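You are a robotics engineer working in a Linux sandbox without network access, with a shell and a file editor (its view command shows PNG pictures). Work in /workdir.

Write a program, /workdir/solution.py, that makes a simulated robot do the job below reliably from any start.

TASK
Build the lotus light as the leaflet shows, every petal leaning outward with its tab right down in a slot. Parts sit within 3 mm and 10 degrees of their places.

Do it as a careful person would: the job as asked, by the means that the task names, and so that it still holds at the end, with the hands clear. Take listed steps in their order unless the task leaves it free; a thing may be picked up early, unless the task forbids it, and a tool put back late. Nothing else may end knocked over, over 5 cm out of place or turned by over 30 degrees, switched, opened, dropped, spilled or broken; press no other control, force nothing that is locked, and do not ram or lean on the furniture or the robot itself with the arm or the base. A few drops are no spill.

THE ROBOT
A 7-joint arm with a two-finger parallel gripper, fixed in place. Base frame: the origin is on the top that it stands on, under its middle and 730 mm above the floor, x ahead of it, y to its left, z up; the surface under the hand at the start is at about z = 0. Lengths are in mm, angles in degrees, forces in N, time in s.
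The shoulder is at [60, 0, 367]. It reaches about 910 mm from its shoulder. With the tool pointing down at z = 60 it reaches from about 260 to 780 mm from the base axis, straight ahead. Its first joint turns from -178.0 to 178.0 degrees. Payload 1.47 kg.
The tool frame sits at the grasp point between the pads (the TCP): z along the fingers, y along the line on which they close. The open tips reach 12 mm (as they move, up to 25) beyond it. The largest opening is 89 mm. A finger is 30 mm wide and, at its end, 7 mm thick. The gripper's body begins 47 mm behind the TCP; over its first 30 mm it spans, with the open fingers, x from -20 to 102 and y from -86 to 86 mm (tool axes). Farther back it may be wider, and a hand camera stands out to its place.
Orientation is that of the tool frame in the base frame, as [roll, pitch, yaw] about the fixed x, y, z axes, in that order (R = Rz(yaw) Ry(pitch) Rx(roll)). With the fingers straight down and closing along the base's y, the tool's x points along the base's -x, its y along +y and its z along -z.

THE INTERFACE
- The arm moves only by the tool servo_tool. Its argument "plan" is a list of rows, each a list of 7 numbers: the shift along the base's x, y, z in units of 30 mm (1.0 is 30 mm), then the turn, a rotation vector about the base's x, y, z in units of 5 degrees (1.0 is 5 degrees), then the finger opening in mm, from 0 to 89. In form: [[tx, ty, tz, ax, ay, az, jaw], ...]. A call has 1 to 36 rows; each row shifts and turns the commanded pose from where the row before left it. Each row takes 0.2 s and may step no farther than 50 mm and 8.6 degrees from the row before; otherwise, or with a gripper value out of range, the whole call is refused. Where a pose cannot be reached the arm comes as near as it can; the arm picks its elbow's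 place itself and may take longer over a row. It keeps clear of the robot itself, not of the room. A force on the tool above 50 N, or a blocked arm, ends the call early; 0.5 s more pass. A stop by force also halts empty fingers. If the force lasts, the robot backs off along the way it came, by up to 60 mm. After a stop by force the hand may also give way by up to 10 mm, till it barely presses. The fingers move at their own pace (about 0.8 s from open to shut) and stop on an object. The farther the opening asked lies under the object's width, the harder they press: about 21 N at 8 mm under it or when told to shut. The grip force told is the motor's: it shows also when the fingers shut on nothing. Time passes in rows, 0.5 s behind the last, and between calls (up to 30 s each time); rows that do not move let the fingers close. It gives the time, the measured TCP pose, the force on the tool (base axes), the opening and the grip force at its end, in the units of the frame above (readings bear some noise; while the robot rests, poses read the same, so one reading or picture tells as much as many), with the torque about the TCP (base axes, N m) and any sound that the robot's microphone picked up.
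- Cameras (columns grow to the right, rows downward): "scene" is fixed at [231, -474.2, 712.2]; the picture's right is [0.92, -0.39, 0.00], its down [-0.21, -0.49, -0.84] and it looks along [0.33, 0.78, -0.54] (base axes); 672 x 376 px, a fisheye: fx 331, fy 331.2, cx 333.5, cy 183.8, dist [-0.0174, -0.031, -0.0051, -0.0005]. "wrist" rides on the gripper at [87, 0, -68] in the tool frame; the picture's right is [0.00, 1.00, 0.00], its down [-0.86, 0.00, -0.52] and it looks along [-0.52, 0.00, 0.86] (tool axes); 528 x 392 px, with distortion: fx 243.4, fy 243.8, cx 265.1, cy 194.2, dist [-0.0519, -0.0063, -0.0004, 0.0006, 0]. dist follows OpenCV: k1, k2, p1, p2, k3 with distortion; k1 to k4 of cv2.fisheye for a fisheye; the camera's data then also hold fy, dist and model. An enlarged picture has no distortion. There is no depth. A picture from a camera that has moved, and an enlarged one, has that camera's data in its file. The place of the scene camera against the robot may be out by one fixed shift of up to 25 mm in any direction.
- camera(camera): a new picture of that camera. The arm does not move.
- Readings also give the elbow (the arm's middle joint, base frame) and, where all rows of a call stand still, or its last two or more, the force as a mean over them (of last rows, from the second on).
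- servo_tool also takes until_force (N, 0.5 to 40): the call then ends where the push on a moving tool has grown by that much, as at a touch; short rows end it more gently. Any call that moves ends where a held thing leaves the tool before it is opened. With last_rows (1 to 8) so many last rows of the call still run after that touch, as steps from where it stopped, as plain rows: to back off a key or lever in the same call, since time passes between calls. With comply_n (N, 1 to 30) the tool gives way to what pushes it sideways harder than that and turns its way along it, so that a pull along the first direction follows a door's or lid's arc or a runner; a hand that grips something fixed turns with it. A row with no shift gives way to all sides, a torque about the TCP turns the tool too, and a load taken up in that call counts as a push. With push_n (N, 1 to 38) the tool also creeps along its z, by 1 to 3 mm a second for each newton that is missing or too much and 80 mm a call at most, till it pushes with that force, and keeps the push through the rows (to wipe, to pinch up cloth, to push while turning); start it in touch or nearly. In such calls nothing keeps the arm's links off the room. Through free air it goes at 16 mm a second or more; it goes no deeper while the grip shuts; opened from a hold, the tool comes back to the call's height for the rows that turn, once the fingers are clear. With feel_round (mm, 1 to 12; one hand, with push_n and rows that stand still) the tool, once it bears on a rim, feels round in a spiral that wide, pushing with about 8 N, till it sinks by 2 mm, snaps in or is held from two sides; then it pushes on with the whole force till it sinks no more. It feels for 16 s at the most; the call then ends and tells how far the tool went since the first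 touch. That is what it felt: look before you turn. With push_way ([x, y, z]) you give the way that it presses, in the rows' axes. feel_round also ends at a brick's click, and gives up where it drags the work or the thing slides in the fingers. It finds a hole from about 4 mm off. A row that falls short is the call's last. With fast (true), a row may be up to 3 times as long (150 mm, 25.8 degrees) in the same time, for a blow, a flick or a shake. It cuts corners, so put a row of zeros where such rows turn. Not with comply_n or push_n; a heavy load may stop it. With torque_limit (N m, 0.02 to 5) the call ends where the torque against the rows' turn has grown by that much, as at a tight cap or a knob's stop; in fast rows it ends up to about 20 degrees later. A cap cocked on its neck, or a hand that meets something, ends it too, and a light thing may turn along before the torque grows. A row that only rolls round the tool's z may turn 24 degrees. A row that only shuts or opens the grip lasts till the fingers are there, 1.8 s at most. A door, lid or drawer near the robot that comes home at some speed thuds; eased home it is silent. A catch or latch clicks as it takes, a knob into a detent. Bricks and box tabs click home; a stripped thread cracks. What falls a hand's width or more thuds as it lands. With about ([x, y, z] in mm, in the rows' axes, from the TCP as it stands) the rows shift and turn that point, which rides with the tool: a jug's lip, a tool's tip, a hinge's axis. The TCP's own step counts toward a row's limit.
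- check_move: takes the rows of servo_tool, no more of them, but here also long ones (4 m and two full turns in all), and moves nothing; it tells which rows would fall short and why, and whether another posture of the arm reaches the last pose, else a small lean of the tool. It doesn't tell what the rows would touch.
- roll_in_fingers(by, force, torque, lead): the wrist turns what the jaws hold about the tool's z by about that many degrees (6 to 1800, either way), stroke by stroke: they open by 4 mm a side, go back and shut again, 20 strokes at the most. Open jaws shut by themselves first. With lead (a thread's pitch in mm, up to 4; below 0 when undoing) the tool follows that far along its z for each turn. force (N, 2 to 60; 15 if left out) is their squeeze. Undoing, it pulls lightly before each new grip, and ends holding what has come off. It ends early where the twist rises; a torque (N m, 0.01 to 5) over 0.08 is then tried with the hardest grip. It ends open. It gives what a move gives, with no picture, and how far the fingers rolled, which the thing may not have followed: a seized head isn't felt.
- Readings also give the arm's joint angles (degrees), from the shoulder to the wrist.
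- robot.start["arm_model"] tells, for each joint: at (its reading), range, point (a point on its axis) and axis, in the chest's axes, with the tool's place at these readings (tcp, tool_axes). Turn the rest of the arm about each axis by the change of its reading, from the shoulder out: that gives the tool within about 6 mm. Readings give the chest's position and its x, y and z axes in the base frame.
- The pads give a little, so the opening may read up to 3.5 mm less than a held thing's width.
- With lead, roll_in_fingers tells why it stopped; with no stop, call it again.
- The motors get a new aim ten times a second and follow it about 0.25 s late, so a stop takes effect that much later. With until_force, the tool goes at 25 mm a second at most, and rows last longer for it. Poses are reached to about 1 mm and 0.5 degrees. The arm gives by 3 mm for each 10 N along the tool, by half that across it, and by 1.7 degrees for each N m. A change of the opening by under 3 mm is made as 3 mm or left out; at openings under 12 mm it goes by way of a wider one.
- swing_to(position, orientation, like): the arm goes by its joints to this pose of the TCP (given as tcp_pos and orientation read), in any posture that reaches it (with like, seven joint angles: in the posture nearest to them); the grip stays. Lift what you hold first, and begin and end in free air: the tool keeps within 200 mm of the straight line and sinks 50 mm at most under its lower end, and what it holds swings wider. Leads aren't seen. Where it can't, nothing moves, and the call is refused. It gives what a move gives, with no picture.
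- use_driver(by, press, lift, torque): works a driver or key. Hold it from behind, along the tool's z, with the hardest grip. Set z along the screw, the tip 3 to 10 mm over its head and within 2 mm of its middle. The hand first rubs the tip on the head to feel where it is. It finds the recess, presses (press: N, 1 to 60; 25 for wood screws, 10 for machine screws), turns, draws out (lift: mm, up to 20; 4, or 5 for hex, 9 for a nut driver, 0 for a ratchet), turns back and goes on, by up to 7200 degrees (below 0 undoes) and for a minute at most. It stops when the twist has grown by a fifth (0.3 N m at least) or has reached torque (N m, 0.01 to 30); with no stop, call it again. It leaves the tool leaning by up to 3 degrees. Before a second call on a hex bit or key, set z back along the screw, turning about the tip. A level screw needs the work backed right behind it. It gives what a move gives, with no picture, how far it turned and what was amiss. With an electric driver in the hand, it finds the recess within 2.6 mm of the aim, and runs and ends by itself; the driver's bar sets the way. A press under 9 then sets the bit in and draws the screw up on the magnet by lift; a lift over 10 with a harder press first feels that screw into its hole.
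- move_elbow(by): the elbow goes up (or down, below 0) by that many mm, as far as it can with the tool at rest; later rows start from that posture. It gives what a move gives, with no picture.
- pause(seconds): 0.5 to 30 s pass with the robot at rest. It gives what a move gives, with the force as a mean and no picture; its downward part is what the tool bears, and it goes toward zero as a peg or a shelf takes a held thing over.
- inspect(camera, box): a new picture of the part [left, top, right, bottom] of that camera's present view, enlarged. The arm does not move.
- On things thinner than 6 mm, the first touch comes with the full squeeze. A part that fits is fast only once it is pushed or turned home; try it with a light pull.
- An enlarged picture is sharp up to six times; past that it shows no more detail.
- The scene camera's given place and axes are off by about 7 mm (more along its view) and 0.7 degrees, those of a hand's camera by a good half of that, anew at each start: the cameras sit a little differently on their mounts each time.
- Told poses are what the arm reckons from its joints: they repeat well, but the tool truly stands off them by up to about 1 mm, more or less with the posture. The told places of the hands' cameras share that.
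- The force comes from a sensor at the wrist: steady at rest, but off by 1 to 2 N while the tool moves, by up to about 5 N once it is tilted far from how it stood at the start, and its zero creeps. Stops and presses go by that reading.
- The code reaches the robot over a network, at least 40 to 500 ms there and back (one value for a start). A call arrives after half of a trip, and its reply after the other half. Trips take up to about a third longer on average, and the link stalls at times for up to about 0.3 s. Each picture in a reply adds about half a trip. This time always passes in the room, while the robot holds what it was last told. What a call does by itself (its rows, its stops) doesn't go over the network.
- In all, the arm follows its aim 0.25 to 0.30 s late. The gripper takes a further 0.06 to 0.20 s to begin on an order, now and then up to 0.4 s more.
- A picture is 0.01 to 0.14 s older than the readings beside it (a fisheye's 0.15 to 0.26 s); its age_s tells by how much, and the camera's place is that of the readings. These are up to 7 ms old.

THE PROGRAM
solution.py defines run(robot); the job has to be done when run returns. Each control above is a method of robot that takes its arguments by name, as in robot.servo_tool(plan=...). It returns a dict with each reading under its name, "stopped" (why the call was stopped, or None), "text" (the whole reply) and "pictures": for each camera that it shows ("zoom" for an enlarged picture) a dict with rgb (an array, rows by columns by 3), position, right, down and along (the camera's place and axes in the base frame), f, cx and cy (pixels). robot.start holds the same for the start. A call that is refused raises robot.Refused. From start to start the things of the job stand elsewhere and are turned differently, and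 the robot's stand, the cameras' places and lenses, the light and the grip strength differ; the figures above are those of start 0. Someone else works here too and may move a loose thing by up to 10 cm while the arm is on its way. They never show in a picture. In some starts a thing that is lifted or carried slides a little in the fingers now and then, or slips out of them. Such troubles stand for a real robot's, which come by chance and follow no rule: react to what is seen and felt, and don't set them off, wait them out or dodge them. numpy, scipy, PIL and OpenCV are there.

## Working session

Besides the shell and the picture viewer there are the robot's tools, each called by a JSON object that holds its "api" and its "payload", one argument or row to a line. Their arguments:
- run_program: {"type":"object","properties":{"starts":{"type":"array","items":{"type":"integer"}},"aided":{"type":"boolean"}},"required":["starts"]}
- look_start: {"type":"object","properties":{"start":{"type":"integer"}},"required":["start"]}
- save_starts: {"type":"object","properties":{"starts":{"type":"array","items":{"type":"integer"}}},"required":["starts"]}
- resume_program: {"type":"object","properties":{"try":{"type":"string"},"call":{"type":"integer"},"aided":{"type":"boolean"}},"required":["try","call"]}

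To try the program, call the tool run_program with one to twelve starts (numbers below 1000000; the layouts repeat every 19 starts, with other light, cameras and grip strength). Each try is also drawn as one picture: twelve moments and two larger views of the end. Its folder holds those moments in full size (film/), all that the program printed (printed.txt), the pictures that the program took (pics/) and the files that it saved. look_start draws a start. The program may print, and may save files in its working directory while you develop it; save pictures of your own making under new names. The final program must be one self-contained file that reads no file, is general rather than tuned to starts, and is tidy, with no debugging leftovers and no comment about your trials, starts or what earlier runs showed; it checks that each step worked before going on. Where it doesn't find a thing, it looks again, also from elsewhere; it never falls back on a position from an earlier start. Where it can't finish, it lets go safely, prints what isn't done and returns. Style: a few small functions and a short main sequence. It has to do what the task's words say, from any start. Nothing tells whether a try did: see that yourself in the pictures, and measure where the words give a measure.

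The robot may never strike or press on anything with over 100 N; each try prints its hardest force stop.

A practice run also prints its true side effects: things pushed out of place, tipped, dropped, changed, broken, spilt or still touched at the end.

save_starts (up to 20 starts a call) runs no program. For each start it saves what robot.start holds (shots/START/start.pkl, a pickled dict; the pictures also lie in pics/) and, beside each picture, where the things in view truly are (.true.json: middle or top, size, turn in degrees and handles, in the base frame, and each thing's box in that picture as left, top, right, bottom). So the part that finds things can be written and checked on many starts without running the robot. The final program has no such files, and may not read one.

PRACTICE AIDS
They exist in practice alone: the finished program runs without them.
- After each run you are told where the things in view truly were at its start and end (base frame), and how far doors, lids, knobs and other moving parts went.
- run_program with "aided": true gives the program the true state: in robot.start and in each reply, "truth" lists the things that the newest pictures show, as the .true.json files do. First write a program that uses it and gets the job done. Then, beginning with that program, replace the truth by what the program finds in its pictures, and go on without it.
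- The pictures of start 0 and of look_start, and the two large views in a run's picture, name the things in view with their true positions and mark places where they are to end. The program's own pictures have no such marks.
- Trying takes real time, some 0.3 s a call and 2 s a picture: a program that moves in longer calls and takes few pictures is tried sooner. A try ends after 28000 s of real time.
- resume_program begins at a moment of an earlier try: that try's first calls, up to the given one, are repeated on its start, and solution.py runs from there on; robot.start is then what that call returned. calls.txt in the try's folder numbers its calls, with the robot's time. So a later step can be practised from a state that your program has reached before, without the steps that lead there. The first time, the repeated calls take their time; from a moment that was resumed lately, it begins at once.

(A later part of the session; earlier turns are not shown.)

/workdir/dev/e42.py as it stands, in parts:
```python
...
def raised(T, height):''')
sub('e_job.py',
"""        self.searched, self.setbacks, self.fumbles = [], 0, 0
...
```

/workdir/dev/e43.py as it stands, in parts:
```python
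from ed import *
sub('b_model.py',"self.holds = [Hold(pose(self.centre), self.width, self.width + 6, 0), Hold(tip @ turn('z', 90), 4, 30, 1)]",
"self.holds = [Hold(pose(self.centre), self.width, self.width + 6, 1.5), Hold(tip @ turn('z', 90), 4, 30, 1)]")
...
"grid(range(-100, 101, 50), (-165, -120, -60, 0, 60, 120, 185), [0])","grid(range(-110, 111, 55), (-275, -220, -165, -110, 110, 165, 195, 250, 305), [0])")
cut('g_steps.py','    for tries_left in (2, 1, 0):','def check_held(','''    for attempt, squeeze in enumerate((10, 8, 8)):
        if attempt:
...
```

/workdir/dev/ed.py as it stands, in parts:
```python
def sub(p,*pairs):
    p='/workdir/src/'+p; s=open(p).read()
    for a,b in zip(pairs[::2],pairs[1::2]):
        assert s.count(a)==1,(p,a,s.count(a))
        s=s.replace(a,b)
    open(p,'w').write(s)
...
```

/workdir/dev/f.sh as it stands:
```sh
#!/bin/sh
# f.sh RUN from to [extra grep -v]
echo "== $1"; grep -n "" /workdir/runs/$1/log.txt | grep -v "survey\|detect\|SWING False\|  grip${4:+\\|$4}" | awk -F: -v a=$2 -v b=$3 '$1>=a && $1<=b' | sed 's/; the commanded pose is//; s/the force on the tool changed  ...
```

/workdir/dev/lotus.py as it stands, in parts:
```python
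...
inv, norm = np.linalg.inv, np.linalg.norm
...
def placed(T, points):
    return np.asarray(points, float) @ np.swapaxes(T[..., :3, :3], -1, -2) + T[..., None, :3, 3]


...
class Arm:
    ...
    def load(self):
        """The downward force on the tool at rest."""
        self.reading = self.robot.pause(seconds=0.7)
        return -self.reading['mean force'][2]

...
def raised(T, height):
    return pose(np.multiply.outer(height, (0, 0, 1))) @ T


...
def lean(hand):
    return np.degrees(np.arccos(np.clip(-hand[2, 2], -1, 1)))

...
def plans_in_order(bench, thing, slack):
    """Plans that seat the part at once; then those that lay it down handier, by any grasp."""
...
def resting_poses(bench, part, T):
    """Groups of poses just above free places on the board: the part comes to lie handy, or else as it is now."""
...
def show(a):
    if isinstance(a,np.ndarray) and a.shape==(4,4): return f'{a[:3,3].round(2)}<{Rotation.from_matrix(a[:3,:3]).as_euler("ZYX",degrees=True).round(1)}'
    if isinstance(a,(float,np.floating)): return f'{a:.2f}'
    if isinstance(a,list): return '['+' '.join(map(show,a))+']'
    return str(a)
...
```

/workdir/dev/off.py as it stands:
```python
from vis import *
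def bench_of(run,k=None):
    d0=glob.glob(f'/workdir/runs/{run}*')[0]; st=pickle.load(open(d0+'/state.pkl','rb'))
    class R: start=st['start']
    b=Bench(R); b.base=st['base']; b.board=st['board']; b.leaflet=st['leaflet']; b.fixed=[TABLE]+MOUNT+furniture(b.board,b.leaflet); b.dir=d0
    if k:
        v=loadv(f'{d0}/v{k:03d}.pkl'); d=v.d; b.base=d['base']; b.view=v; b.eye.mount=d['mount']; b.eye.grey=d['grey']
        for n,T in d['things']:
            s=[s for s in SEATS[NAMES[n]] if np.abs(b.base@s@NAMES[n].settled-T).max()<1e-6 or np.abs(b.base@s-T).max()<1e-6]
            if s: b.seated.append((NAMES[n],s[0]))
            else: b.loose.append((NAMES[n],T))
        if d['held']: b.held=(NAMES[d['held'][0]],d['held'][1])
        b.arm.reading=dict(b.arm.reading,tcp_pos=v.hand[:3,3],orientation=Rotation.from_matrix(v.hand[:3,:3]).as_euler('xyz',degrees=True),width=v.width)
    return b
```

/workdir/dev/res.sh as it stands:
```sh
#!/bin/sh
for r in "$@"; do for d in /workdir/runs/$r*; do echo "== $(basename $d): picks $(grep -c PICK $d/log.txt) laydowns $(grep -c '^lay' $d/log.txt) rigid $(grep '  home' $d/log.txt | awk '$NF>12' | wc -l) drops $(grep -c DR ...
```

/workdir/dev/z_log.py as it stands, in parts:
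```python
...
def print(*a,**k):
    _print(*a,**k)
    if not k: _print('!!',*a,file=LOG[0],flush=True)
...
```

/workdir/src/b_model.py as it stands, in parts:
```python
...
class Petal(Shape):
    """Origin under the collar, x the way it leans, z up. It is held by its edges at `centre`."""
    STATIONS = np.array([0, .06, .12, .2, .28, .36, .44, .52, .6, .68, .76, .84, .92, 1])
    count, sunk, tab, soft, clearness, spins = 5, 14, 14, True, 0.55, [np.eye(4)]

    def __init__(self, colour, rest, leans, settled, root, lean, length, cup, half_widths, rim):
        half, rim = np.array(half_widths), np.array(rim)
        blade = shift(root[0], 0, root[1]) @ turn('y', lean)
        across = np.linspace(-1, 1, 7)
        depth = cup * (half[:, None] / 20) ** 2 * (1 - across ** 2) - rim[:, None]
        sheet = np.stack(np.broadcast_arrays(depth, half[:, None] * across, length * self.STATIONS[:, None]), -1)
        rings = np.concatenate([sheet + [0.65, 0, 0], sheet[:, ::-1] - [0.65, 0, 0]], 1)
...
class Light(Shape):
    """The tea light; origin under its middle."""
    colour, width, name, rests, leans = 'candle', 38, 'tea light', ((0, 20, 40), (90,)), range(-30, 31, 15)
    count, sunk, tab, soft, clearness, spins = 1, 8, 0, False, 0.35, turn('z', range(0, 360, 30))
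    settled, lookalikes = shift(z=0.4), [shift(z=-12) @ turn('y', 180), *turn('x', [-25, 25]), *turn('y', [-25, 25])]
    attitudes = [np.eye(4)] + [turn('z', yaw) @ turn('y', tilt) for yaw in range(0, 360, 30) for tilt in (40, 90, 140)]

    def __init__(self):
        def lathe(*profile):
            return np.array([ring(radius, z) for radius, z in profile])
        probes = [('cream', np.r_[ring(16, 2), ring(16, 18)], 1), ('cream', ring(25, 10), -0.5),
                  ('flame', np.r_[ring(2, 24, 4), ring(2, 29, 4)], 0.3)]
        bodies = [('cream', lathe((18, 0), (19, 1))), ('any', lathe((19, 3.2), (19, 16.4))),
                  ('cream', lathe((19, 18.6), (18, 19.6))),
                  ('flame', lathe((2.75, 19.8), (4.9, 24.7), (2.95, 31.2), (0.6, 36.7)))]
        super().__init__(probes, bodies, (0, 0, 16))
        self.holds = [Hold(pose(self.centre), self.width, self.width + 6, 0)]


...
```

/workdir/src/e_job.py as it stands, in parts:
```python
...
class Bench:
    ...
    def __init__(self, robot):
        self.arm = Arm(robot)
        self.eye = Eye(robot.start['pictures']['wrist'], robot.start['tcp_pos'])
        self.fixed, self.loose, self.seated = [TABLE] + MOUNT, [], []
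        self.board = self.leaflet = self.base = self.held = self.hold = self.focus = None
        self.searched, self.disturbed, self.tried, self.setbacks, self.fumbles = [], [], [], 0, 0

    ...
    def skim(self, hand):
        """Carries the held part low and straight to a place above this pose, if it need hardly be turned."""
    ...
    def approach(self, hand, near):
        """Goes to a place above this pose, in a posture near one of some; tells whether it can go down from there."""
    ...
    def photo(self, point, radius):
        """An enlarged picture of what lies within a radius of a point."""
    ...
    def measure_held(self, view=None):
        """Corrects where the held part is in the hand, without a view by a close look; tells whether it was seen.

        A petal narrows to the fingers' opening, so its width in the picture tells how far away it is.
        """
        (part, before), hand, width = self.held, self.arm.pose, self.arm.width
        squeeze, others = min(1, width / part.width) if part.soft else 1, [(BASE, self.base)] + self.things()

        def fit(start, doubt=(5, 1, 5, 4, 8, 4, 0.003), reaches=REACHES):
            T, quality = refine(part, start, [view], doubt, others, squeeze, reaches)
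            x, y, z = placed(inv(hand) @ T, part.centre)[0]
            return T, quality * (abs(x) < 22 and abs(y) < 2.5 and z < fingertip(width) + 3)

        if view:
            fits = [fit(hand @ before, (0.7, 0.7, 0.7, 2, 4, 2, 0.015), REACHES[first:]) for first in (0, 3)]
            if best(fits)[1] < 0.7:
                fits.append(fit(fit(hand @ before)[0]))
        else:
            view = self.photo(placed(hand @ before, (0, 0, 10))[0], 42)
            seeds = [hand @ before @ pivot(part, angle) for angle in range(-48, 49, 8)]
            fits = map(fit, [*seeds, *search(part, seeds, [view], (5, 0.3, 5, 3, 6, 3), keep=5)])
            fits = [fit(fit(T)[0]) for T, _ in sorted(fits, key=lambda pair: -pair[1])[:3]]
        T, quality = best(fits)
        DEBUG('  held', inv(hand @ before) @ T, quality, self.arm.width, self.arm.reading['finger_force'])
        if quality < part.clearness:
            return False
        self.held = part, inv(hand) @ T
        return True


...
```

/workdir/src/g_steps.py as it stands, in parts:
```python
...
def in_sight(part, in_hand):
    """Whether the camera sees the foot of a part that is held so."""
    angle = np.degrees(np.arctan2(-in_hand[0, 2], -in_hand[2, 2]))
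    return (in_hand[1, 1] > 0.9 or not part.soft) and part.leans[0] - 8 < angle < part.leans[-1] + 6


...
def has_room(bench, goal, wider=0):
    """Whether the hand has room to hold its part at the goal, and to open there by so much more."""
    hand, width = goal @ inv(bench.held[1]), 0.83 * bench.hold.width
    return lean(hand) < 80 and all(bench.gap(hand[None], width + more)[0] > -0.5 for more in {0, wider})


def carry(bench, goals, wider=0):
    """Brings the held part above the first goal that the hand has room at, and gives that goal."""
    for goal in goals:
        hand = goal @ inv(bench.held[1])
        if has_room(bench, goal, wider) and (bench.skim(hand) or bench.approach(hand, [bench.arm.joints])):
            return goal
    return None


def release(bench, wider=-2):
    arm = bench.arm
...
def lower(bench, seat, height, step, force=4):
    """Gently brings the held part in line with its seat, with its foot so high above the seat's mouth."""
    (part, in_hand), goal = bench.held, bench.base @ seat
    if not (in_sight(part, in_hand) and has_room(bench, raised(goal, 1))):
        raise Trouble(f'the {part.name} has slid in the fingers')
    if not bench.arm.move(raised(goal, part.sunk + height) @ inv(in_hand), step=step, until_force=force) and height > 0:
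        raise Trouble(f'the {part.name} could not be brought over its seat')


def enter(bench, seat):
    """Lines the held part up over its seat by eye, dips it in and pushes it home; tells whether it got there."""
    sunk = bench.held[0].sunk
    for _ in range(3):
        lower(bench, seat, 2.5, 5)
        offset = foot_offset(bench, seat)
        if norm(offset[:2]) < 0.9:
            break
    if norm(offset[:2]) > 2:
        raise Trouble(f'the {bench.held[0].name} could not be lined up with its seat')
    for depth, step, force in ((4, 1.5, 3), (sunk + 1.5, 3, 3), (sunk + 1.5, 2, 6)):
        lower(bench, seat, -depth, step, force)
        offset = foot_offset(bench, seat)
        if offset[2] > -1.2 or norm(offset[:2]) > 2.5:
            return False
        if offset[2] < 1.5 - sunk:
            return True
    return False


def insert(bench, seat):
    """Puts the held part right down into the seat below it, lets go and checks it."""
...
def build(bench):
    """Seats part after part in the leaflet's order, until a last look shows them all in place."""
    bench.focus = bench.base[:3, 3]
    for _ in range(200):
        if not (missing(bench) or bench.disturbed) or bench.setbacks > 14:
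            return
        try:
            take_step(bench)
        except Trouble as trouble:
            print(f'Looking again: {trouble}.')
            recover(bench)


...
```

```bash
cd /workdir; sh dev/f.sh 033_start16 618 716 "  leg\|sits\|  base\|photo" | cut -c1-130 | head -60; sh dev/f.sh 033_start16 905 928 "sits";  sh dev/f.sh 033_start16 1090 1125 "sits"
```

```text
== 033_start16
618: foot [-1.53 0.58 -2.7 ]<[0.5 1.5 0.7] [0.50 0.20 -0.20]
619: move 1049.50 short by [-0. 0.34 2.34] stopped in row 5: force
622: held [-0.31 0.07 1.53]<[0.5 1.6 0.7] 0.87 47.20 2.80
624: foot [ -0.94 -0.07 -11.69]<[0.5 1.8 0.8] [0.20 0.60 -0.60]
627: held [-1.11 0.45 3.53]<[-3.8 4.3 -3.4] 0.79 49.60 5.80
629: foot [ -2.15 -0.16 -11.94]<[-3.8 4.4 -3.3] [0.00 0.70 1.00]
632: held [ 0.53 -1.03 0.15]<[ 3.7 -1. 2.1] 0.82 55.60 19.90
634: foot [-1.05 0.05 2.62]<[ 2. -0.9 2.5] [0.30 0.10 -0.50]
637: held [-0.11 0.02 0.04]<[ 0.4 -0.4 0.3] 0.87 55.60 20.30
639: foot [-0.18 -0.47 2.89]<[ 0.4 -0.3 0.3] [0.20 0.00 -0.60]
642: held [-0.16 0.02 0.27]<[0.2 0.1 0.3] 0.87 55.60 19.90
644: foot [-0.46 0.4 -3.35]<[0.2 0.1 0.1] [0.00 0.70 0.00]
645: move 1058.20 short by [-0.9 0.2 1.74] stopped in row 4: force
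648: held [-1.49 0.07 1.5 ]<[0.2 3.2 0.4] 0.84 55.60 19.20
650: foot [ -0.79 -0.07 -12.25]<[0.4 3.2 0.6] [-0.20 0.40 -0.20]
651: move 1059.80 short by [-0.6 -0.08 1.6 ] stopped in row 2: force
654: held [-1.03 -0.03 1.14]<[ 0. 2.3 -0.1] 0.85 55.60 20.00
656: foot [ -0.67 0.26 -12.43]<[0.1 3.2 0.3] [0.00 0.80 -0.30]
659: held [-0.16 0.05 -0.06]<[-0.2 -0.4 -0.1] 0.85 55.60 20.00
661: foot [-0.94 0.23 2.37]<[ 0.3 0.2 -0.2] [0.00 -0.40 -0.20]
664: held [-0.25 -0.07 0.16]<[ 0. 0.1 -0.2] 0.87 55.60 19.90
666: foot [-0.85 -0.88 2.97]<[ 0.3 0.9 -0.1] [0.10 0.10 -0.40]
669: held [ 0.04 -0. -0.03]<[-0. -0.2 -0. ] 0.85 55.60 19.70
671: foot [-0.28 0.06 2.77]<[ 0.3 0.6 -0.2] [0.00 0.20 -0.30]
672: move 1066.10 short by [-0.71 -0.42 5.19] stopped in row 3: force
675: held [-0.5 0.04 0.41]<[-0. 1. 0.1] 0.86 55.60 19.70
677: foot [-0.55 0.12 1.79]<[ 0.3 1.6 -0.1] [0.30 0.50 -0.10]
680: held [-0.05 0.02 0.07]<[-0. 0. 0.] 0.84 55.60 20.00
682: foot [-0.26 -0.53 2.76]<[-0.2 0.2 -0. ] [0.50 0.40 -0.10]
685: held [ 0.09 -0.02 -0.07]<[ 0.2 -0.2 0.1] 0.81 55.60 19.80
687: foot [-0.86 0. -3.6 ]<[-0.2 0.1 0.1] [0.10 0.20 -0.30]
688: move 1072.50 short by [-0.09 0.26 2.49] stopped in row 4: force
691: held [-1.04 0.03 1.1 ]<[0.1 2.4 0. ] 0.82 55.20 20.10
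693: foot [ -0.99 0.04 -11.84]<[-0. 2.4 0.1] [0.20 0.40 -0.50]
694: move 1074.10 short by [-1.17 -0.35 1.82] stopped in row 2: force
697: held [-1.27 0.06 1.39]<[-0. 3. 0.] 0.80 55.20 20.10
699: foot [ -0.83 0.21 -12.17]<[0.1 3.4 0. ] [-0.60 0.40 -0.40]
702: held [-0.26 -0.01 -0. ]<[-0.1 -0.3 -0.2] 0.79 55.20 19.30
704: foot [-1.39 0.3 3.64]<[ 0.1 0.2 -0.1] [0.10 0.10 -0.70]
707: held [-0.03 -0.02 0.04]<[-0.1 -0.1 -0.1] 0.80 55.20 19.70
709: foot [-0.47 -0.11 2.23]<[ 0.1 0.6 -0. ] [0.00 0.40 -0.20]
710: move 1079.30 short by [0.21 0.21 5.45] stopped in row 3: force
713: held [-0.68 0.05 0.61]<[0.1 1.2 0. ] 0.82 55.20 20.20
715: foot [-1.43 0.07 2.09]<[0.1 1.8 0. ] [0.20 0.30 -0.30]
716:!! Looking again: the pink petal did not go into its seat.
== 033_start16
905: closed 41.20 19.80 [0.20 0.10 -0.50]
906: closed 36.00 2.70 [0.20 -0.60 1.50]
908:photo 212 1270.30 [ 403.1 -344.5 94.4]<[ 89.6 -1.6 180. ]
909: held [ 0.22 0.1 -0.4 ]<[-0.3 0.8 -0.1] 0.87 35.60 2.80
910: reach 3 True [ -74. 31. 28. 123. -24. 33. -118.]
911:place white petal [14.04 -0.02 44.51]<[-179.8 -0.9 179.7] True True
913:photo 213 1275.60 [299.2 -38.2 156.9]<[109.4 0.9 179.9]
914: held [-0.23 0. 0.18]<[-0.1 0.1 0. ] 0.82 35.60 2.10
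915:photo 214 1275.60 [299.2 -38.2 156.9]<[109.4 0.9 179.9]
916: base [-0.18 0.8 -0.28]<[ 0. -0. 0.] 0.95
918:photo 215 1279.80 [298.8 -38.3 95.8]<[109.4 1. 179.6]
919: held [0.07 0.03 0.04]<[0. 0. 0.1] 0.88 35.60 2.30
920: base [ 0.03 -0.73 0.04]<[ 0.1 0. -0. ] 0.95
921: foot [-0.35 0.44 11.07]<[-0.2 0.1 0.2] [0.10 -0.40 0.00]
922: move 1280.90 short by [0.04 0.05 8.16] stopped in row 2: the arm was blocked (arm near the robot's body); the
923:!! Looking again: the white petal could not be brought over its seat.
925:photo 216 1284.20 [298.9 -38.2 156.4]<[109.3 1. 179.6]
926: held [ 0. -0.03 -0.02]<[ 0.1 -0.1 -0.1] 0.82 35.60 2.70
927: leg [ -28. -37. 24. 172. 20. 43. -132.] [ -24. -37. 20. 172. 16. 43. -129.] z 190.00 190.00 lean 1 len 1.00 1.00
928:DROP white petal [-23.62 -40.21 190.6 ]<[109.8 1. 179.7]
== 033_start16
1090: closed 34.00 4.20 [-0.30 -0.50 -0.40]
1092:photo 254 1659.80 [ 122.6 -313.2 62.7]<[ -12.3 -60.2 -179.1]
1093: held [-0.07 0.07 -1.06]<[ 0.1 -0.2 0.3] 0.93 34.00 3.80
1094: leg [-108. 36. -16. 139. -111. -71. 4.] [-105. -22. 75. 157. -124. -51. -150.] z 190.00 295.00 lean 63 len 546.00 385.00
1096: reach 1 True [-101. -18. 73. 156. -127. -48. -146.]
1097:place white petal [ 9.13 0.12 44.42]<[-180. -20. -179.7] True True
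1099:photo 255 1668.10 [293.5 31.9 189.8]<[-106.1 19.9 -179.5]
1100: held [ 0.18 0.07 -0.19]<[0.2 0.5 0.1] 0.92 34.00 4.10
1101:photo 256 1668.10 [293.5 31.9 189.8]<[-106.1 19.9 -179.5]
1102: base [-0.44 0.63 -0.06]<[-0. -0. 0.] 0.90
1103: move 1673.60 short by [1.63 0.84 1.16] 
1105:photo 257 1673.60 [294.2 31.7 98.1]<[-106.1 20.4 -179.6]
1106: held [ 0.05 -0.03 -0.02]<[-0.2 -0.2 -0.1] 0.87 34.00 4.30
1107: base [ 0.37 -0.32 0.1 ]<[ 0.1 -0. 0. ] 0.87
1108: foot [ 0.91 -1.06 13.03]<[-0.1 -0.1 -0.1] [-0.10 -0.60 -0.70]
1109: move 1674.70 short by [ 1. 0.78 10.51] [out of reach, approached as far as the arm can: row 1 (row 1: joint 1, 7 at its end (1 is at the shoulder); short by 6.0 mm 
1110:!! Looking again: the white petal could not be brought over its seat.
1111: move 1678.20 short by [0.4 0.27 6.2 ] 
1113:photo 258 1678.20 [293.8 31.6 163.7]<[-106.3 20.1 -179.9]
1114: held [-0.05 -0.04 0.03]<[0.1 0.1 0. ] 0.93 34.00 4.10
1115: reach 3 False [-150. -3. 125. 154. -138. -34. -136.]
1116: move 1679.80 short by [ 0.34 -0.24 4.5 ] 
1117: leg [-146. 6. 126. 151. -153. -36. -115.] [ -97. -12. 70. 155. -133. -44. -141.] z 180.00 195.00 lean 21 len 44.00 5.00
1119: reach 1 True [ -92. -10. 66. 154. -135. -43. -138.]
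1120:place white petal [ 9.03 0.12 44.65]<[ 180. -20.4 -179.7] True True
1122:photo 259 1682.80 [293.3 30.9 190.5]<[-106. 20.2 -179.6]
1123: held [-0.08 0.06 0.02]<[0.1 0. 0.1] 0.92 34.00 4.10
1124:photo 260 1682.80 [293.3 30.9 190.5]<[-106. 20.2 -179.6]
1125: base [-0.55 -0.37 0.39]<[-0.1 -0. 0. ] 0.91
```

```bash
cd /workdir/dev; python - <<'E'
from ed import *
sub('b_model.py',"5, 14, 14, True, 0.55,","5, 14, 14, True, 0.7,","1, 8, 0, False, 0.35,","1, 8, 0, False, 0.45,")
sub('e_job.py',"""        A petal narrows to the fingers' opening, so its width in the picture tells how far away it is.
""","""        A petal narrows to the fingers' opening, so its width in the picture tells how far away it is.
        The light in the hand's shadow varies, so a fit is judged against the one before.
""","""            view = self.photo(placed(hand @ before, (0, 0, 10))[0], 42)
""","""            view, self.last_fit = self.photo(placed(hand @ before, (0, 0, 10))[0], 42), 0.65
""","""        if quality < part.clearness:
            return False
        self.held = part, inv(hand) @ T
""","""        if quality < part.clearness * np.clip(self.last_fit, 0.5, 0.8):
            return False
        self.held, self.last_fit = (part, inv(hand) @ T), quality
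""","self.hold = self.focus = None","self.hold = self.last_fit = self.focus = None")
sub('g_steps.py',"part.leans[0] - 8 < angle","part.leans[0] - 12 < angle",
"""    if not (in_sight(part, in_hand) and has_room(bench, raised(goal, 1))):""","""    if not (has_room(bench, raised(goal, 1)) and (height < 0 or in_sight(part, in_hand))):""",
"""    for depth, step, force in ((4, 1.5, 3), (sunk + 1.5, 3, 3), (sunk + 1.5, 2, 6)):
""","""    for depth, step, force in ((4, 1.5, 3), (sunk + 1.5, 3, 3), (sunk + 1.5, 2, 6)):
""","""            return True
    return False


def insert""","""            return True
    return offset[2] < 3 - sunk


def insert""","""    \"\"\"Brings the held part above the first goal that the hand has room at, and gives that goal.\"\"\"
    for goal in goals:
        hand = goal @ inv(bench.held[1])
        if has_room(bench, goal, wider) and (bench.skim(hand) or bench.approach(hand, [bench.arm.joints])):
""","""    \"\"\"Brings the held part above the first goal that the hand has room at, and gives that goal.

    The arm keeps near its posture, unless something has gone wrong with this part in that posture.
    \"\"\"
    near = [] if bench.fumbles else [bench.arm.joints]
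    for goal in goals:
        hand = goal @ inv(bench.held[1])
        if has_room(bench, goal, wider) and (near and bench.skim(hand) or bench.approach(hand, near)):
""","bench.setbacks > 14","bench.setbacks > 20")
E
sh build.sh z_drop.py; python - <<'E'
import pickle,numpy as np
s=pickle.load(open('/workdir/shots/0/start.pkl','rb')); print(np.array(s['arm_model']['range']).tolist())
E
```

```text
[[-175.0, 175.0], [-116.0, 118.0], [-175.0, 175.0], [-3.0, 181.0], [-175.0, 175.0], [-95.0, 178.0], [-175.0, 175.0]]
```

{"api": "run_program", "payload": {
  "starts": [13,17,4,5]
}}

```text
start 13: the program ran to its end; ended at 3247 s after 1486 calls; force stops 0; side effects: none; picture: runs/037_start13/film.png
truly, at the start (base frame, mm): electric tea light middle [425.0, -230.0, 25.0], turned -65.0 degrees; pink lotus petal middle [224.0, 197.0, 40.0], turned -90.0 degrees; pink lotus petal middle [314.0, 197.0, 40.0], turned -90.0 degrees; pink lotus petal middle [446.0, 196.0, 18.0], turned 135.0 degrees; pink lotus petal middle [269.0, 87.0, 40.0], turned -90.0 degrees; pink lotus petal middle [359.0, 87.0, 40.0], turned -90.0 degrees; white lotus petal middle [224.0, -490.0, 45.0], turned -90.0 degrees; white lotus petal middle [314.0, -490.0, 45.0], turned -90.0 degrees; white lotus petal middle [404.0, -490.0, 45.0], turned -90.0 degrees; white lotus petal middle [269.0, -390.0, 45.0], turned -90.0 degrees; white lotus petal middle [359.0, -390.0, 45.0], turned -90.0 degrees; lotus leaflet middle [597.0, -137.0, 133.0], turned -92.0 degrees; lotus project board middle [324.0, -150.0, 11.0], turned -90.0 degrees; lotus base middle [289.0, -150.0, 16.0], turned -90.0 degrees
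truly, at the end (base frame, mm): electric tea light middle [279.0, -145.0, 37.0], turned -63.0 degrees; pink lotus petal middle [256.0, -217.0, 44.0], turned -108.0 degrees; pink lotus petal middle [256.0, -73.0, 44.0], turned 108.0 degrees; pink lotus petal middle [204.0, -146.0, 44.0], turned -180.0 degrees; pink lotus petal middle [341.0, -189.0, 44.0], turned -36.0 degrees; pink lotus petal middle [341.0, -100.0, 44.0], turned 36.0 degrees; white lotus petal middle [321.0, -145.0, 50.0], turned 2.0 degrees; white lotus petal middle [246.0, -170.0, 49.0], turned -144.0 degrees; white lotus petal middle [304.0, -74.0, 21.0], turned -108.0 degrees; white lotus petal middle [293.0, -186.0, 49.0], turned -72.0 degrees; white lotus petal middle [342.0, -144.0, 33.0], turned 113.0 degrees; lotus base middle [280.0, -145.0, 16.0], turned -90.0 degrees; lotus project board middle [324.0, -150.0, 11.0], turned -90.0 degrees; lotus leaflet middle [597.0, -137.0, 133.0], turned -92.0 degrees
Looking again: the tea light has left the fingers.
Looking again: the tea light has left the fingers.
Looking again: the pink petal has left the fingers.
Looking again: the pink petal has left the fingers.
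Looking again: the pink petal has left the fingers.
Looking again: the white petal has left the fingers.
Looking again: the white petal has left the fingers.
Looking again: the white petal has slid in the fingers.
Looking again: the white petal has left the fingers.
Looking again: the fingers met something on the way to the white petal.
Looking again: the base was not where it had been.
Looking again: the fingers met something on the way to the white petal.
Looking again: the fingers met something on the way to the white petal.
Looking again: no way was found to take hold of a white petal.
Looking again: the fingers met something on the way to the white petal.
solution.py:1448: UserWarning: Gimbal lock detected. Setting third angle to zero since it is not possible to uniquely determine all angles.
  DEBUG('PICK', plan.thing[0].name, inv(bench.board) @ plan.thing[1], 'hold', [h is plan.hold for h in plan.thing[0].holds].index(True), inv(plan.grasp) @ plan.hold.frame @ DOWN, 'lean', lean(plan.thing[1] @ plan.grasp), time.process_time())
Looking again: the fingers met something on the way to the white petal.
Looking again: no way was found to take hold of a white petal.
Looking again: the fingers met something on the way to the white petal.
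Looking again: no way was found to take hold of a white petal.
Looking again: the fingers met something on the way to the white petal.
Looking again: no way was found to take hold of a white petal.
Looking again: the fingers met something on the way to the white petal.
Looking again: no way was found to take hold of a white petal.
Looking again: the fingers met something on the way to the white petal.
Looking again: no way was found to take hold of a white petal.
Looking again: the fingers met something on the way to the white petal.
Looking again: no way was found to take hold of a white petal.
Looking again: the fingers met something on the way to the white petal.
Looking again: no way was found to take hold of a white petal.
Looking again: the fingers met something on the way to the white petal.
Looking again: no way was found to take hold of a white petal.
Looking again: the fingers met something on the way to the white petal.
Not in place: white petal, white petal.

start 17: the program ran to its end; ended at 2465 s after 1460 calls; force stops 0; side effects: none; picture: runs/037_start17/film.png
truly, at the start (base frame, mm): electric tea light middle [406.0, -157.0, 25.0], turned -91.0 degrees; pink lotus petal middle [224.0, 247.0, 40.0], turned -90.0 degrees; pink lotus petal middle [310.0, 241.0, 21.0], turned 60.0 degrees; pink lotus petal middle [450.0, 283.0, 14.0], turned -155.0 degrees; pink lotus petal middle [269.0, 137.0, 40.0], turned -90.0 degrees; pink lotus petal middle [359.0, 137.0, 40.0], turned -90.0 degrees; white lotus petal middle [224.0, -440.0, 45.0], turned -90.0 degrees; white lotus petal middle [314.0, -440.0, 45.0], turned -90.0 degrees; white lotus petal middle [404.0, -440.0, 45.0], turned -90.0 degrees; white lotus petal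 middle [269.0, -340.0, 45.0], turned -90.0 degrees; white lotus petal middle [359.0, -340.0, 45.0], turned -90.0 degrees; lotus base middle [289.0, -100.0, 16.0], turned -90.0 degrees; lotus project board middle [324.0, -100.0, 11.0], turned -90.0 degrees
truly, at the end (base frame, mm): electric tea light middle [293.0, -105.0, 37.0], turned -69.0 degrees; pink lotus petal middle [348.0, -158.0, 44.0], turned -44.0 degrees; pink lotus petal middle [260.0, -174.0, 44.0], turned -116.0 degrees; pink lotus petal middle [435.0, 4.0, 10.0], turned 88.0 degrees; pink lotus petal middle [360.0, -70.0, 44.0], turned 28.0 degrees; pink lotus petal middle [280.0, -31.0, 44.0], turned 100.0 degrees; white lotus petal middle [224.0, -440.0, 45.0], turned -90.0 degrees; white lotus petal middle [314.0, -440.0, 45.0], turned -90.0 degrees; white lotus petal middle [404.0, -440.0, 45.0], turned -90.0 degrees; white lotus petal middle [269.0, -340.0, 45.0], turned -90.0 degrees; white lotus petal middle [359.0, -340.0, 45.0], turned -90.0 degrees; lotus leaflet middle [604.0, -132.0, 133.0], turned -90.0 degrees; lotus project board middle [324.0, -100.0, 11.0], turned -90.0 degrees; lotus base middle [293.0, -105.0, 16.0], turned -98.0 degrees
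Looking again: the tea light has left the fingers.
Looking again: the fingers met something on the way to the tea light.
Looking again: the tea light has left the fingers.
Looking again: the pink petal has left the fingers.
Looking again: the pink petal has left the fingers.
Looking again: the pink petal has left the fingers.
Looking again: the pink petal has left the fingers.
Looking again: the pink petal has slid in the fingers.
Not in place: pink petal, white petal, white petal, white petal, white petal, white petal.

start 4: the program ran to its end; ended at 6760 s after 3379 calls; force stops 0; side effects: none; picture: runs/037_start4/film.png
truly, at the start (base frame, mm): electric tea light middle [378.0, 204.0, 25.0], turned -89.0 degrees; pink lotus petal middle [-52.0, 368.0, 40.0], turned -45.0 degrees; pink lotus petal middle [12.0, 432.0, 40.0], turned -45.0 degrees; pink lotus petal middle [109.0, 508.0, 10.0], turned 20.0 degrees; pink lotus petal middle [54.0, 317.0, 16.0], turned 71.0 degrees; pink lotus petal middle [121.0, 386.0, 40.0], turned -45.0 degrees; white lotus petal middle [371.0, -132.0, 9.0], turned 178.0 degrees; white lotus petal middle [498.0, -54.0, 45.0], turned -45.0 degrees; white lotus petal middle [561.0, 10.0, 45.0], turned -45.0 degrees; white lotus petal middle [342.0, -51.0, 10.0], turned -137.0 degrees; white lotus petal middle [459.0, 49.0, 45.0], turned -45.0 degrees; lotus base middle [240.0, 169.0, 16.0], turned -45.0 degrees
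truly, at the end (base frame, mm): electric tea light middle [242.0, 171.0, 37.0], turned 6.0 degrees; pink lotus petal middle [189.0, 116.0, 44.0], turned -133.0 degrees; pink lotus petal middle [316.0, 186.0, 44.0], turned 11.0 degrees; pink lotus petal middle [278.0, 105.0, 44.0], turned -61.0 degrees; pink lotus petal middle [173.0, 204.0, 44.0], turned 155.0 degrees; pink lotus petal middle [251.0, 247.0, 44.0], turned 83.0 degrees; white lotus petal middle [221.0, 209.0, 49.0], turned 119.0 degrees; white lotus petal middle [271.0, 203.0, 49.0], turned 47.0 degrees; white lotus petal middle [201.0, 164.0, 50.0], turned -169.0 degrees; white lotus petal middle [165.0, 173.0, 30.0], turned 84.0 degrees; white lotus petal middle [280.0, 154.0, 49.0], turned -25.0 degrees; lotus base middle [241.0, 172.0, 16.0], turned -43.0 degrees; lotus project board middle [265.0, 194.0, 11.0], turned -45.0 degrees; lotus leaflet middle [516.0, 338.0, 133.0], turned -45.0 degrees
Looking again: the tea light has left the fingers.
Looking again: the tea light has left the fingers.
Looking again: the pink petal has left the fingers.
Looking again: the pink petal has left the fingers.
Looking again: the pink petal has left the fingers.
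Looking again: the pink petal had to be pushed into the open.
Looking again: the pink petal had to be pushed into the open.
Looking again: the white petal has left the fingers.
Looking again: the white petal has left the fingers.
Looking again: the white petal has slid in the fingers.
Looking again: no white petal was found.
Looking again: no white petal was found.
Looking again: no white petal was found.
Looking again: no white petal was found.
Looking again: no white petal was found.
Looking again: no white petal was found.
Looking again: no white petal was found.
Looking again: no white petal was found.
Looking again: no white petal was found.
Looking again: no white petal was found.
Looking again: no white petal was found.
Looking again: no white petal was found.
Looking again: no white petal was found.
Looking again: no white petal was found.
Looking again: no white petal was found.
Looking again: no white petal was found.
Looking again: no white petal was found.
Looking again: no white petal was found.
Looking again: no white petal was found.
Looking again: no white petal was found.
Looking again: no white petal was found.
Not in place: white petal.

start 5: the program ran to its end; ended at 1881 s after 1233 calls; force stops 0; side effects: none; picture: runs/037_start5/film.png
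truly, at the start (base frame, mm): electric tea light middle [426.0, -413.0, 25.0], turned 12.0 degrees; pink lotus petal middle [224.0, -3.0, 40.0], turned -90.0 degrees; pink lotus petal middle [326.0, -19.0, 17.0], turned 62.0 degrees; pink lotus petal middle [404.0, -3.0, 40.0], turned -90.0 degrees; pink lotus petal middle [269.0, -113.0, 40.0], turned -90.0 degrees; pink lotus petal middle [359.0, -113.0, 40.0], turned -90.0 degrees; white lotus petal middle [224.0, -690.0, 45.0], turned -90.0 degrees; white lotus petal middle [314.0, -690.0, 45.0], turned -90.0 degrees; white lotus petal middle [475.0, -659.0, 8.0], turned 155.0 degrees; white lotus petal middle [269.0, -590.0, 45.0], turned -90.0 degrees; white lotus petal middle [359.0, -590.0, 45.0], turned -90.0 degrees; lotus leaflet middle [594.0, -344.0, 133.0], turned -90.0 degrees; lotus project board middle [324.0, -350.0, 11.0], turned -90.0 degrees; lotus base middle [289.0, -350.0, 16.0], turned -90.0 degrees
truly, at the end (base frame, mm): electric tea light middle [281.0, -353.0, 37.0], turned 15.0 degrees; pink lotus petal middle [261.0, -279.0, 44.0], turned 106.0 degrees; pink lotus petal middle [345.0, -310.0, 44.0], turned 34.0 degrees; pink lotus petal middle [206.0, -350.0, 44.0], turned 178.0 degrees; pink lotus petal middle [341.0, -399.0, 44.0], turned -38.0 degrees; pink lotus petal middle [255.0, -424.0, 44.0], turned -110.0 degrees; white lotus petal middle [293.0, -394.0, 49.0], turned -74.0 degrees; white lotus petal middle [297.0, -312.0, 49.0], turned 70.0 degrees; white lotus petal middle [248.0, -326.0, 49.0], turned 142.0 degrees; white lotus petal middle [325.0, -354.0, 49.0], turned -2.0 degrees; white lotus petal middle [246.0, -376.0, 49.0], turned -146.0 degrees; lotus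 base middle [282.0, -352.0, 16.0], turned -92.0 degrees; lotus project board middle [324.0, -350.0, 11.0], turned -90.0 degrees
Looking again: the tea light has left the fingers.
Looking again: the tea light has left the fingers.
Looking again: the pink petal has left the fingers.
Looking again: the pink petal has left the fingers.
Looking again: the pink petal could not be made out in the fingers.
Looking again: the white petal has left the fingers.
Looking again: the white petal is no longer where it was.
Looking again: the white petal has left the fingers.
Looking again: the white petal has left the fingers.
Looking again: the white petal is no longer where it was.
Looking again: the white petal does not sit right.
The lotus light is built.
```

```bash
cd /workdir; sh dev/res.sh 037 | grep -v "left the fingers\|DROP"
```

```text
== 037_start13: picks 35 laydowns 6 rigid 2 drops 7 t 3240.70
256:SWING True [ 13. -50.   0. 135.  74.  -2. -50.] [ -6.  -3.  25. 115. 113. -36. -65.] [-37. -38.   2. 126. -83. -47. 111.] None
887:!! the white petal has slid in the fingers.
913:!! the fingers met something on the way to the white petal.
988:!! the base was not where it had been.
1051:!! the fingers met something on the way to the white petal.
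1075:!! the fingers met something on the way to the white petal.
1092:!! no way was found to take hold of a white petal.
1116:!! the fingers met something on the way to the white petal.
1140:!! the fingers met something on the way to the white petal.
1158:!! no way was found to take hold of a white petal.
1182:!! the fingers met something on the way to the white petal.
1199:!! no way was found to take hold of a white petal.
1223:!! the fingers met something on the way to the white petal.
1240:!! no way was found to take hold of a white petal.
1264:!! the fingers met something on the way to the white petal.
1281:!! no way was found to take hold of a white petal.
1305:!! the fingers met something on the way to the white petal.
1323:!! no way was found to take hold of a white petal.
1347:!! the fingers met something on the way to the white petal.
1364:!! no way was found to take hold of a white petal.
1388:!! the fingers met something on the way to the white petal.
1405:!! no way was found to take hold of a white petal.
1429:!! the fingers met something on the way to the white petal.
1446:!! no way was found to take hold of a white petal.
1470:!! the fingers met something on the way to the white petal.
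1471:!! Not in place: white petal, white petal.
== 037_start17: picks 40 laydowns 28 rigid 3 drops 5 t 2443.50
56:!! the fingers met something on the way to the tea light.
943:  move 2252.40 short by [ 8.57 -4.33 51.86] stopped in row 3: the arm was blocked (hand on something outside); the []
1039:!! the pink petal has slid in the fingers.
1051:!! Not in place: pink petal, white petal, white petal, white petal, white petal, white petal.
== 037_start4: picks 24 laydowns 7 rigid 3 drops 7 t 6758.00
500:!! the pink petal had to be pushed into the open.
509:!! the pink petal had to be pushed into the open.
1100:!! the white petal has slid in the fingers.
1238:!! no white petal was found.
1325:!! no white petal was found.
1407:!! no white petal was found.
1489:!! no white petal was found.
1573:!! no white petal was found.
1661:!! no white petal was found.
1746:!! no white petal was found.
1830:!! no white petal was found.
1916:!! no white petal was found.
2004:!! no white petal was found.
2092:!! no white petal was found.
2177:!! no white petal was found.
2262:!! no white petal was found.
2348:!! no white petal was found.
2433:!! no white petal was found.
2513:!! no white petal was found.
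2603:!! no white petal was found.
2695:!! no white petal was found.
2783:!! no white petal was found.
2871:!! no white petal was found.
2961:!! no white petal was found.
2962:!! Not in place: white petal.
== 037_start5: picks 31 laydowns 11 rigid 4 drops 7 t 1876.30
320:!! the pink petal could not be made out in the fingers.
733:!! the white petal is no longer where it was.
969:!! the white petal is no longer where it was.
1044:!! the white petal does not sit right.
1062:!! The lotus light is built.
```

```bash
cd /workdir; grep -n "PICK\|^lay\|^place\|!!\|DROP\|blocked" runs/037_start17/log.txt | sed 's/  */ /g' | cut -c1-170 | tail -95 | head -75
```

```text
328:PICK pink petal [145.96 401.91 13.48]<[-151.1 34.6 -28.9] hold 3 [-12. -0. 21.99]<[-0. 50. 0.] lean 13.83 78.95
336:place pink petal [-8.48 0.01 24.29]<[-153. -47. 159.8] False False
339:lay [125.07 273.23 19.09]<[115.4 52. -0. ] 13.97
355:PICK pink petal [124.55 272.09 17.22]<[127. 51.2 -1. ] hold 0 [-12. 0. 12.5]<[ 0. 10. 0.] lean 41.20 88.30
367:DROP pink petal [-15.16 -62.49 225. ]<[ 94.9 17.8 179.1]
369:place pink petal [16.14 0.95 36.56]<[-178.2 -10.2 178.4] True True
371:!! Looking again: the pink petal has left the fingers.
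381:PICK pink petal [-20.68 -93.65 14.39]<[-51.9 -78.2 -46. ] hold 1 [ 0. 0. 20.07]<[180. 20. 0.] lean 53.32 93.64
389:place pink petal [-20.85 -19.36 76.15]<[ 79.8 25.7 157.6] False False
392:lay [ -17.4 -186.38 23.03]<[50.9 10. -0. ] 41.86
403:PICK pink petal [-18.94 -96.27 17. ]<[ 70.7 -60.5 -161.7] hold 10 [-12. 0. 15.97]<[ -0. -60. 180.] lean 9.08 107.14
411:place pink petal [-17.48 -0.01 19.65]<[180. 59.6 -0.1] False False
414:lay [ 22.67 -139.29 18.89]<[-146.5 -60.6 -160.3] 9.89
423:PICK pink petal [-34.3 314.69 20.44]<[ 26. -37.7 -179.9] hold 4 [ 6. 0. 21.99]<[ 0. -10. 180.] lean 28.30 117.45
432:place pink petal [ 7.57 -0. 20.21]<[-161.7 9.6 3.2] False False
435:lay [105.48 263. 74.78]<[109.2 64.5 180. ] 74.18
454:PICK pink petal [ 99.91 309.53 16.49]<[-81.9 51.1 0.1] hold 0 [-8.5 0. 15.5]<[ 0. 20. 0.] lean 31.14 129.00
468:place pink petal [23.14 0.22 33.98]<[-179.6 -20.5 178.7] True True
504:PICK pink petal [ 23.21 -143.22 18.35]<[-127.8 -38.4 179.8] hold 10 [-12. 0. 18.97]<[ -0. -40. 180.] lean 1.58 144.43
512:place pink petal [-16.62 0. 24.37]<[-179.8 40.1 0.1] False False
515:lay [ 21.89 -138.13 20.03]<[-129.2 -38.2 180. ] 1.90
523:PICK pink petal [ 43.15 157.83 19.74]<[ 82.8 -37.4 179.9] hold 10 [-8.5 0. 18.97]<[ -0. -30. 180.] lean 7.42 156.68
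531:place pink petal [-12.56 -0.04 25.51]<[180. 30. -0.3] False False
534:lay [109.1 144.59 20.57]<[-88.5 -37.7 179.9] 7.70
545:PICK pink petal [ 21.01 -138.1 18.97]<[-130.4 -38.4 179.5] hold 2 [-12. 0. 19.]<[ -0. -40. 180.] lean 1.68 174.63
553:place pink petal [-9.96 0. 15.93]<[179.9 39.9 -0.2] False False
556:lay [ 21.92 -138.17 20.11]<[-128.7 -38.1 179.3] 1.84
565:PICK pink petal [109.02 143.96 18.36]<[-89.7 -38.5 179.8] hold 10 [-5. -0. 18.97]<[ -0. -10. 180.] lean 28.50 183.21
573:place pink petal [-5.93 0.01 25.16]<[-180. 9.8 0.1] False False
576:lay [110.36 96.24 74.78]<[ -88.5 64.5 -180. ] 74.29
582:PICK pink petal [111.58 45.08 16.24]<[92.2 51.7 -0.2] hold 0 [-12. 0. 15.5]<[ 0. 10. 0.] lean 41.67 186.33
594:place pink petal [16.36 0.57 39.21]<[ 179.9 -10.1 -179.9] True True
625:PICK pink petal [ 21.37 -135.59 18.63]<[-129.7 -38.5 179.8] hold 10 [ 6. 0. 20.47]<[ -0. -10. 180.] lean 28.45 204.03
633:place pink petal [ 5.17 -0.01 27.44]<[-179.9 9.9 -0.1] False False
636:lay [ 22. -138.23 20.09]<[-129. -38.1 179.5] 28.20
644:PICK pink petal [ 23.25 -138.56 19.5 ]<[-130.9 -38.2 179.6] hold 10 [-5. 0. 20.47]<[180. -30. 180.] lean 8.23 221.03
652:place pink petal [-1.88 -0. 26.5 ]<[ 0.3 30.1 0.2] False False
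655:lay [ 21.82 -138.09 20.1 ]<[-129.2 -38.1 -179.8] 8.00
663:PICK pink petal [ 21.77 -138.07 18.1 ]<[-128.5 -38.5 179.9] hold 10 [-12. 0. 18.97]<[ -0. -40. 180.] lean 1.49 239.59
671:place pink petal [-16.64 -0.01 24.26]<[179.9 39.9 -0.1] False False
674:lay [ 21.87 -138.15 20.33]<[-129. -37.9 179.8] 2.00
682:PICK pink petal [ 22.34 -138.22 18.92]<[-130.7 -38.4 179.8] hold 2 [-8.5 0. 19. ]<[ -0. -50. 180.] lean 11.59 259.28
690:place pink petal [-6. 0. 16.55]<[179.9 50. -0.1] False False
693:lay [ 21.88 -138.1 20.02]<[-129.1 -38.3 179.9] 11.70
701:PICK pink petal [ 20.48 -139.26 19.15]<[-129.7 -38.3 179.6] hold 10 [-12. 0. 15.97]<[ -0. -60. 180.] lean 21.71 279.49
709:place pink petal [-18.06 -0.01 19.56]<[179.9 59.8 -0.2] False False
712:lay [ 21.86 -138.11 20.06]<[-128.9 -38.2 179.7] 21.60
720:PICK pink petal [ 21.88 -138.03 18.75]<[-130.2 -38.2 179.7] hold 10 [-5. 0. 18.97]<[180. -10. 180.] lean 28.16 298.81
728:place pink petal [-4.1 0.02 26.16]<[ 0. 9.9 -0.1] False False
731:lay [ 21.89 -138.05 20.01]<[-129.2 -38.8 -179.8] 28.90
740:PICK pink petal [ 21.27 -138.06 19.19]<[-129.2 -37.9 179.6] hold 2 [-8.5 0. 20.5]<[180. -10. 180.] lean 27.92 318.88
748:place pink petal [-9.51 -0. 17.38]<[-0. 10.1 -0. ] False False
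751:lay [ 21.85 -138.06 20.03]<[-129.2 -38.5 -179.8] 28.40
759:PICK pink petal [ 22.2 -137.46 19.24]<[-129.4 -38.2 179.6] hold 2 [-8.5 -0. 20.5]<[ -0. -30. 180.] lean 8.17 337.19
767:place pink petal [-6.71 -0. 17.04]<[-179.8 30.2 0.1] False False
770:lay [ 21.81 -138.12 20.46]<[-128.7 -37.8 179.5] 7.62
778:PICK pink petal [ 20.08 -139.91 19. ]<[-129.6 -38.4 179.7] hold 2 [-12. 0. 19.]<[ -0. -70. 180.] lean 31.63 354.82
786:place pink petal [-8.73 0.01 18.22]<[-179.8 69.7 0. ] False False
789:lay [ 21.81 -138.05 20.02]<[-129. -38.3 -180. ] 31.40
797:PICK pink petal [ 21.02 -138.95 18.85]<[-128.9 -38.4 179.6] hold 2 [-5. 0. 22.]<[180. -30. 180.] lean 8.36 372.84
805:place pink petal [-6.54 -0.02 18.82]<[-0. 30. -0.3] False False
808:lay [ 21.76 -138.09 20.51]<[-129.4 -37.8 -179.4] 7.83
816:PICK pink petal [ 21.94 -138.16 18.95]<[-128.5 -38.2 179.6] hold 3 [ 6. 0. 21.99]<[180. -40. 180.] lean 11.18 390.03
824:place pink petal [ 3.54 0.01 19.9 ]<[-23. 37.8 -14.4] False False
827:lay [ 21.85 -138.14 20.32]<[-128.7 -37.9 179.4] 10.94
835:PICK pink petal [ 21.92 -138.9 18.13]<[-129. -38.4 179.7] hold 4 [ 6. 0. 20.49]<[-180. -40. -180.] lean 11.71 407.35
843:place pink petal [ 3.69 0.01 18.55]<[22.9 37.5 14.5] False False
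846:lay [ 21.7 -138.07 20.82]<[-129.8 -37.5 -178.8] 10.56
855:PICK pink petal [ 22.57 -138.83 18.54]<[-130.6 -38.4 179.8] hold 10 [-12. 0. 15.97]<[ -0. -80. 180.] lean 41.64 427.63
863:place pink petal [-18.92 0.02 16.7 ]<[-179. 80. 1.1] False False
866:lay [ 21.91 -138.05 19.98]<[-129.1 -38.9 180. ] 41.10
874:PICK pink petal [ 21.46 -138.41 19.92]<[-131.1 -38. 179.4] hold 3 [-8.5 0. 20.49]<[ -0. -40. 180.] lean 10.97 446.68
882:place pink petal [-6.81 0.01 18.21]<[157. 37.5 -14.7] False False
885:lay [ 21.72 -138.1 20.89]<[-129.1 -37.5 -179.7] 11.91
893:PICK pink petal [ 21.31 -138.59 18.88]<[-129.9 -38.3 179.8] hold 4 [-8.5 -0. 21.99]<[ 0. -40. 180.] lean 11.65 463.33
```

```bash
cd /workdir/dev; sed -n 620,640p ../runs/037_start17/log.txt | cut -c1-150; cat > t41.py <<'E'
from off import *
import lotus; lotus.DEBUG=lambda *a:None
b=bench_of(sys.argv[1],int(sys.argv[2])); b.held=None
for thing in b.loose:
    if thing[1][2,2]>.97: continue
    print(thing[0].name,show(inv(b.board)@thing[1]),show(thing[1]))
    for slack in (0,):
        for i,g in enumerate(plans_in_order(b,thing,slack)):
            t0=time.process_time(); P=list(islice(g,6)); print(slack,i,len(P),round(time.process_time()-t0,1),[([h is p.hold for h in thing[0].holds].index(True),round(lean(thing[1]@p.grasp)),round(m,1)) for p,m in P])
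    G=resting_poses(b,*thing); print([show(inv(b.board)@g) for g in G[0][:4]])
E
python t41.py 037_start17 $(sed -n 625,630p ../runs/037_start17/log.txt | grep photo | head -1 | cut -d' ' -f2)
```

```text
  foot [ -0.59  -0.33 -12.65]<[-1.8  2.5 -2. ] [0.20 0.20 2.20]
  home [-0.18  0.13  1.33]<[-1.8  2.5 -2. ] [0.20 0.20 2.20] 48.00 2.40
photo 147 1264.20 [269.6 -40.9 106.6]<[ -72.4   11.5 -179.5]
  base [ 0.27 -0.18  0.22]<[-0. -0. -0.] 0.98
  sits pink petal [ 0.58  0.15 -0.27]<[-0.2 -0.1  0.1] 0.83
PICK pink petal [  21.37 -135.59   18.63]<[-129.7  -38.5  179.8] hold 10 [ 6.    0.   20.47]<[ -0. -10. 180.] lean 28.45 204.03
  reach 1 True [-24.   1.  -2. 142. -36.  51. -49.]
photo 148 1290.40 [ 351.1 -229.9  189.7]<[  50.3   28.5 -179.7]
  seen [-0.58 -0.33  0.98]<[-0.5 -0.5  0. ] 0.78
photo 149 1291.80 [ 351.1 -230.6   88.7]<[  50.7   28.3 -179.6]
  seen [-0.46 -1.06  1.74]<[-0.4 -0.3  0. ] 0.73
  closed 9.20 14.90 [1.50 -1.10 1.90]
  grip 4.00 9.20 15.40
place pink petal [ 5.17 -0.01 27.44]<[-179.9    9.9   -0.1] False False
  reach 3 True [-23.  21.  -5. 140. -48.  35. -34.]
  grip 4.00 9.20 15.50
lay [  22.   -138.23   20.09]<[-129.   -38.1  179.5] 28.20
photo 150 1316.10 [ 427.7 -182.3  328.7]<[ 35.   15.2 180. ]
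photo 151 1318.10 [ 346.9 -139.4  328.4]<[ 90.2  15.2 180. ]
photo 152 1327.30 [ 332.4 -228.   344.1]<[144.8   0.1 179.8]
detect pink petal [ 305.06 -280.22    9.  ] [ 347.49 -237.85   19.5 ]<[-131.   -38.2  179.6] [0.82 0.00 0.00 0.00 0.82 0.82 0.00 0.82 0.82] 0.99 -2.43
pink petal [  20.95 -139.16   18.63]<[-130.   -38.5  179.8] [ 345.43 -236.58   18.63]<[-129.7  -38.5  179.8]
0 0 0 0.0 []
0 1 0 0.1 []
0 2 0 7.0 []
0 3 6 0.9 [(2, 2, np.float64(3.0)), (10, 2, np.float64(2.7)), (10, 2, np.float64(3.0)), (2, 8, np.float64(2.5)), (10, 8, np.float64(2.9)), (10, 8, np.float64(2.7))]
['[  89.61 -158.83   19.09]<[-169.9   52.    -0. ]', '[  94.73 -141.67   19.09]<[64.3 52.   0. ]', '[125.27 -78.33  19.09]<[-115.7   52.    -0. ]', '[ 121.6  -143.19   19.09]<[109.3  52.   -0. ]']
```

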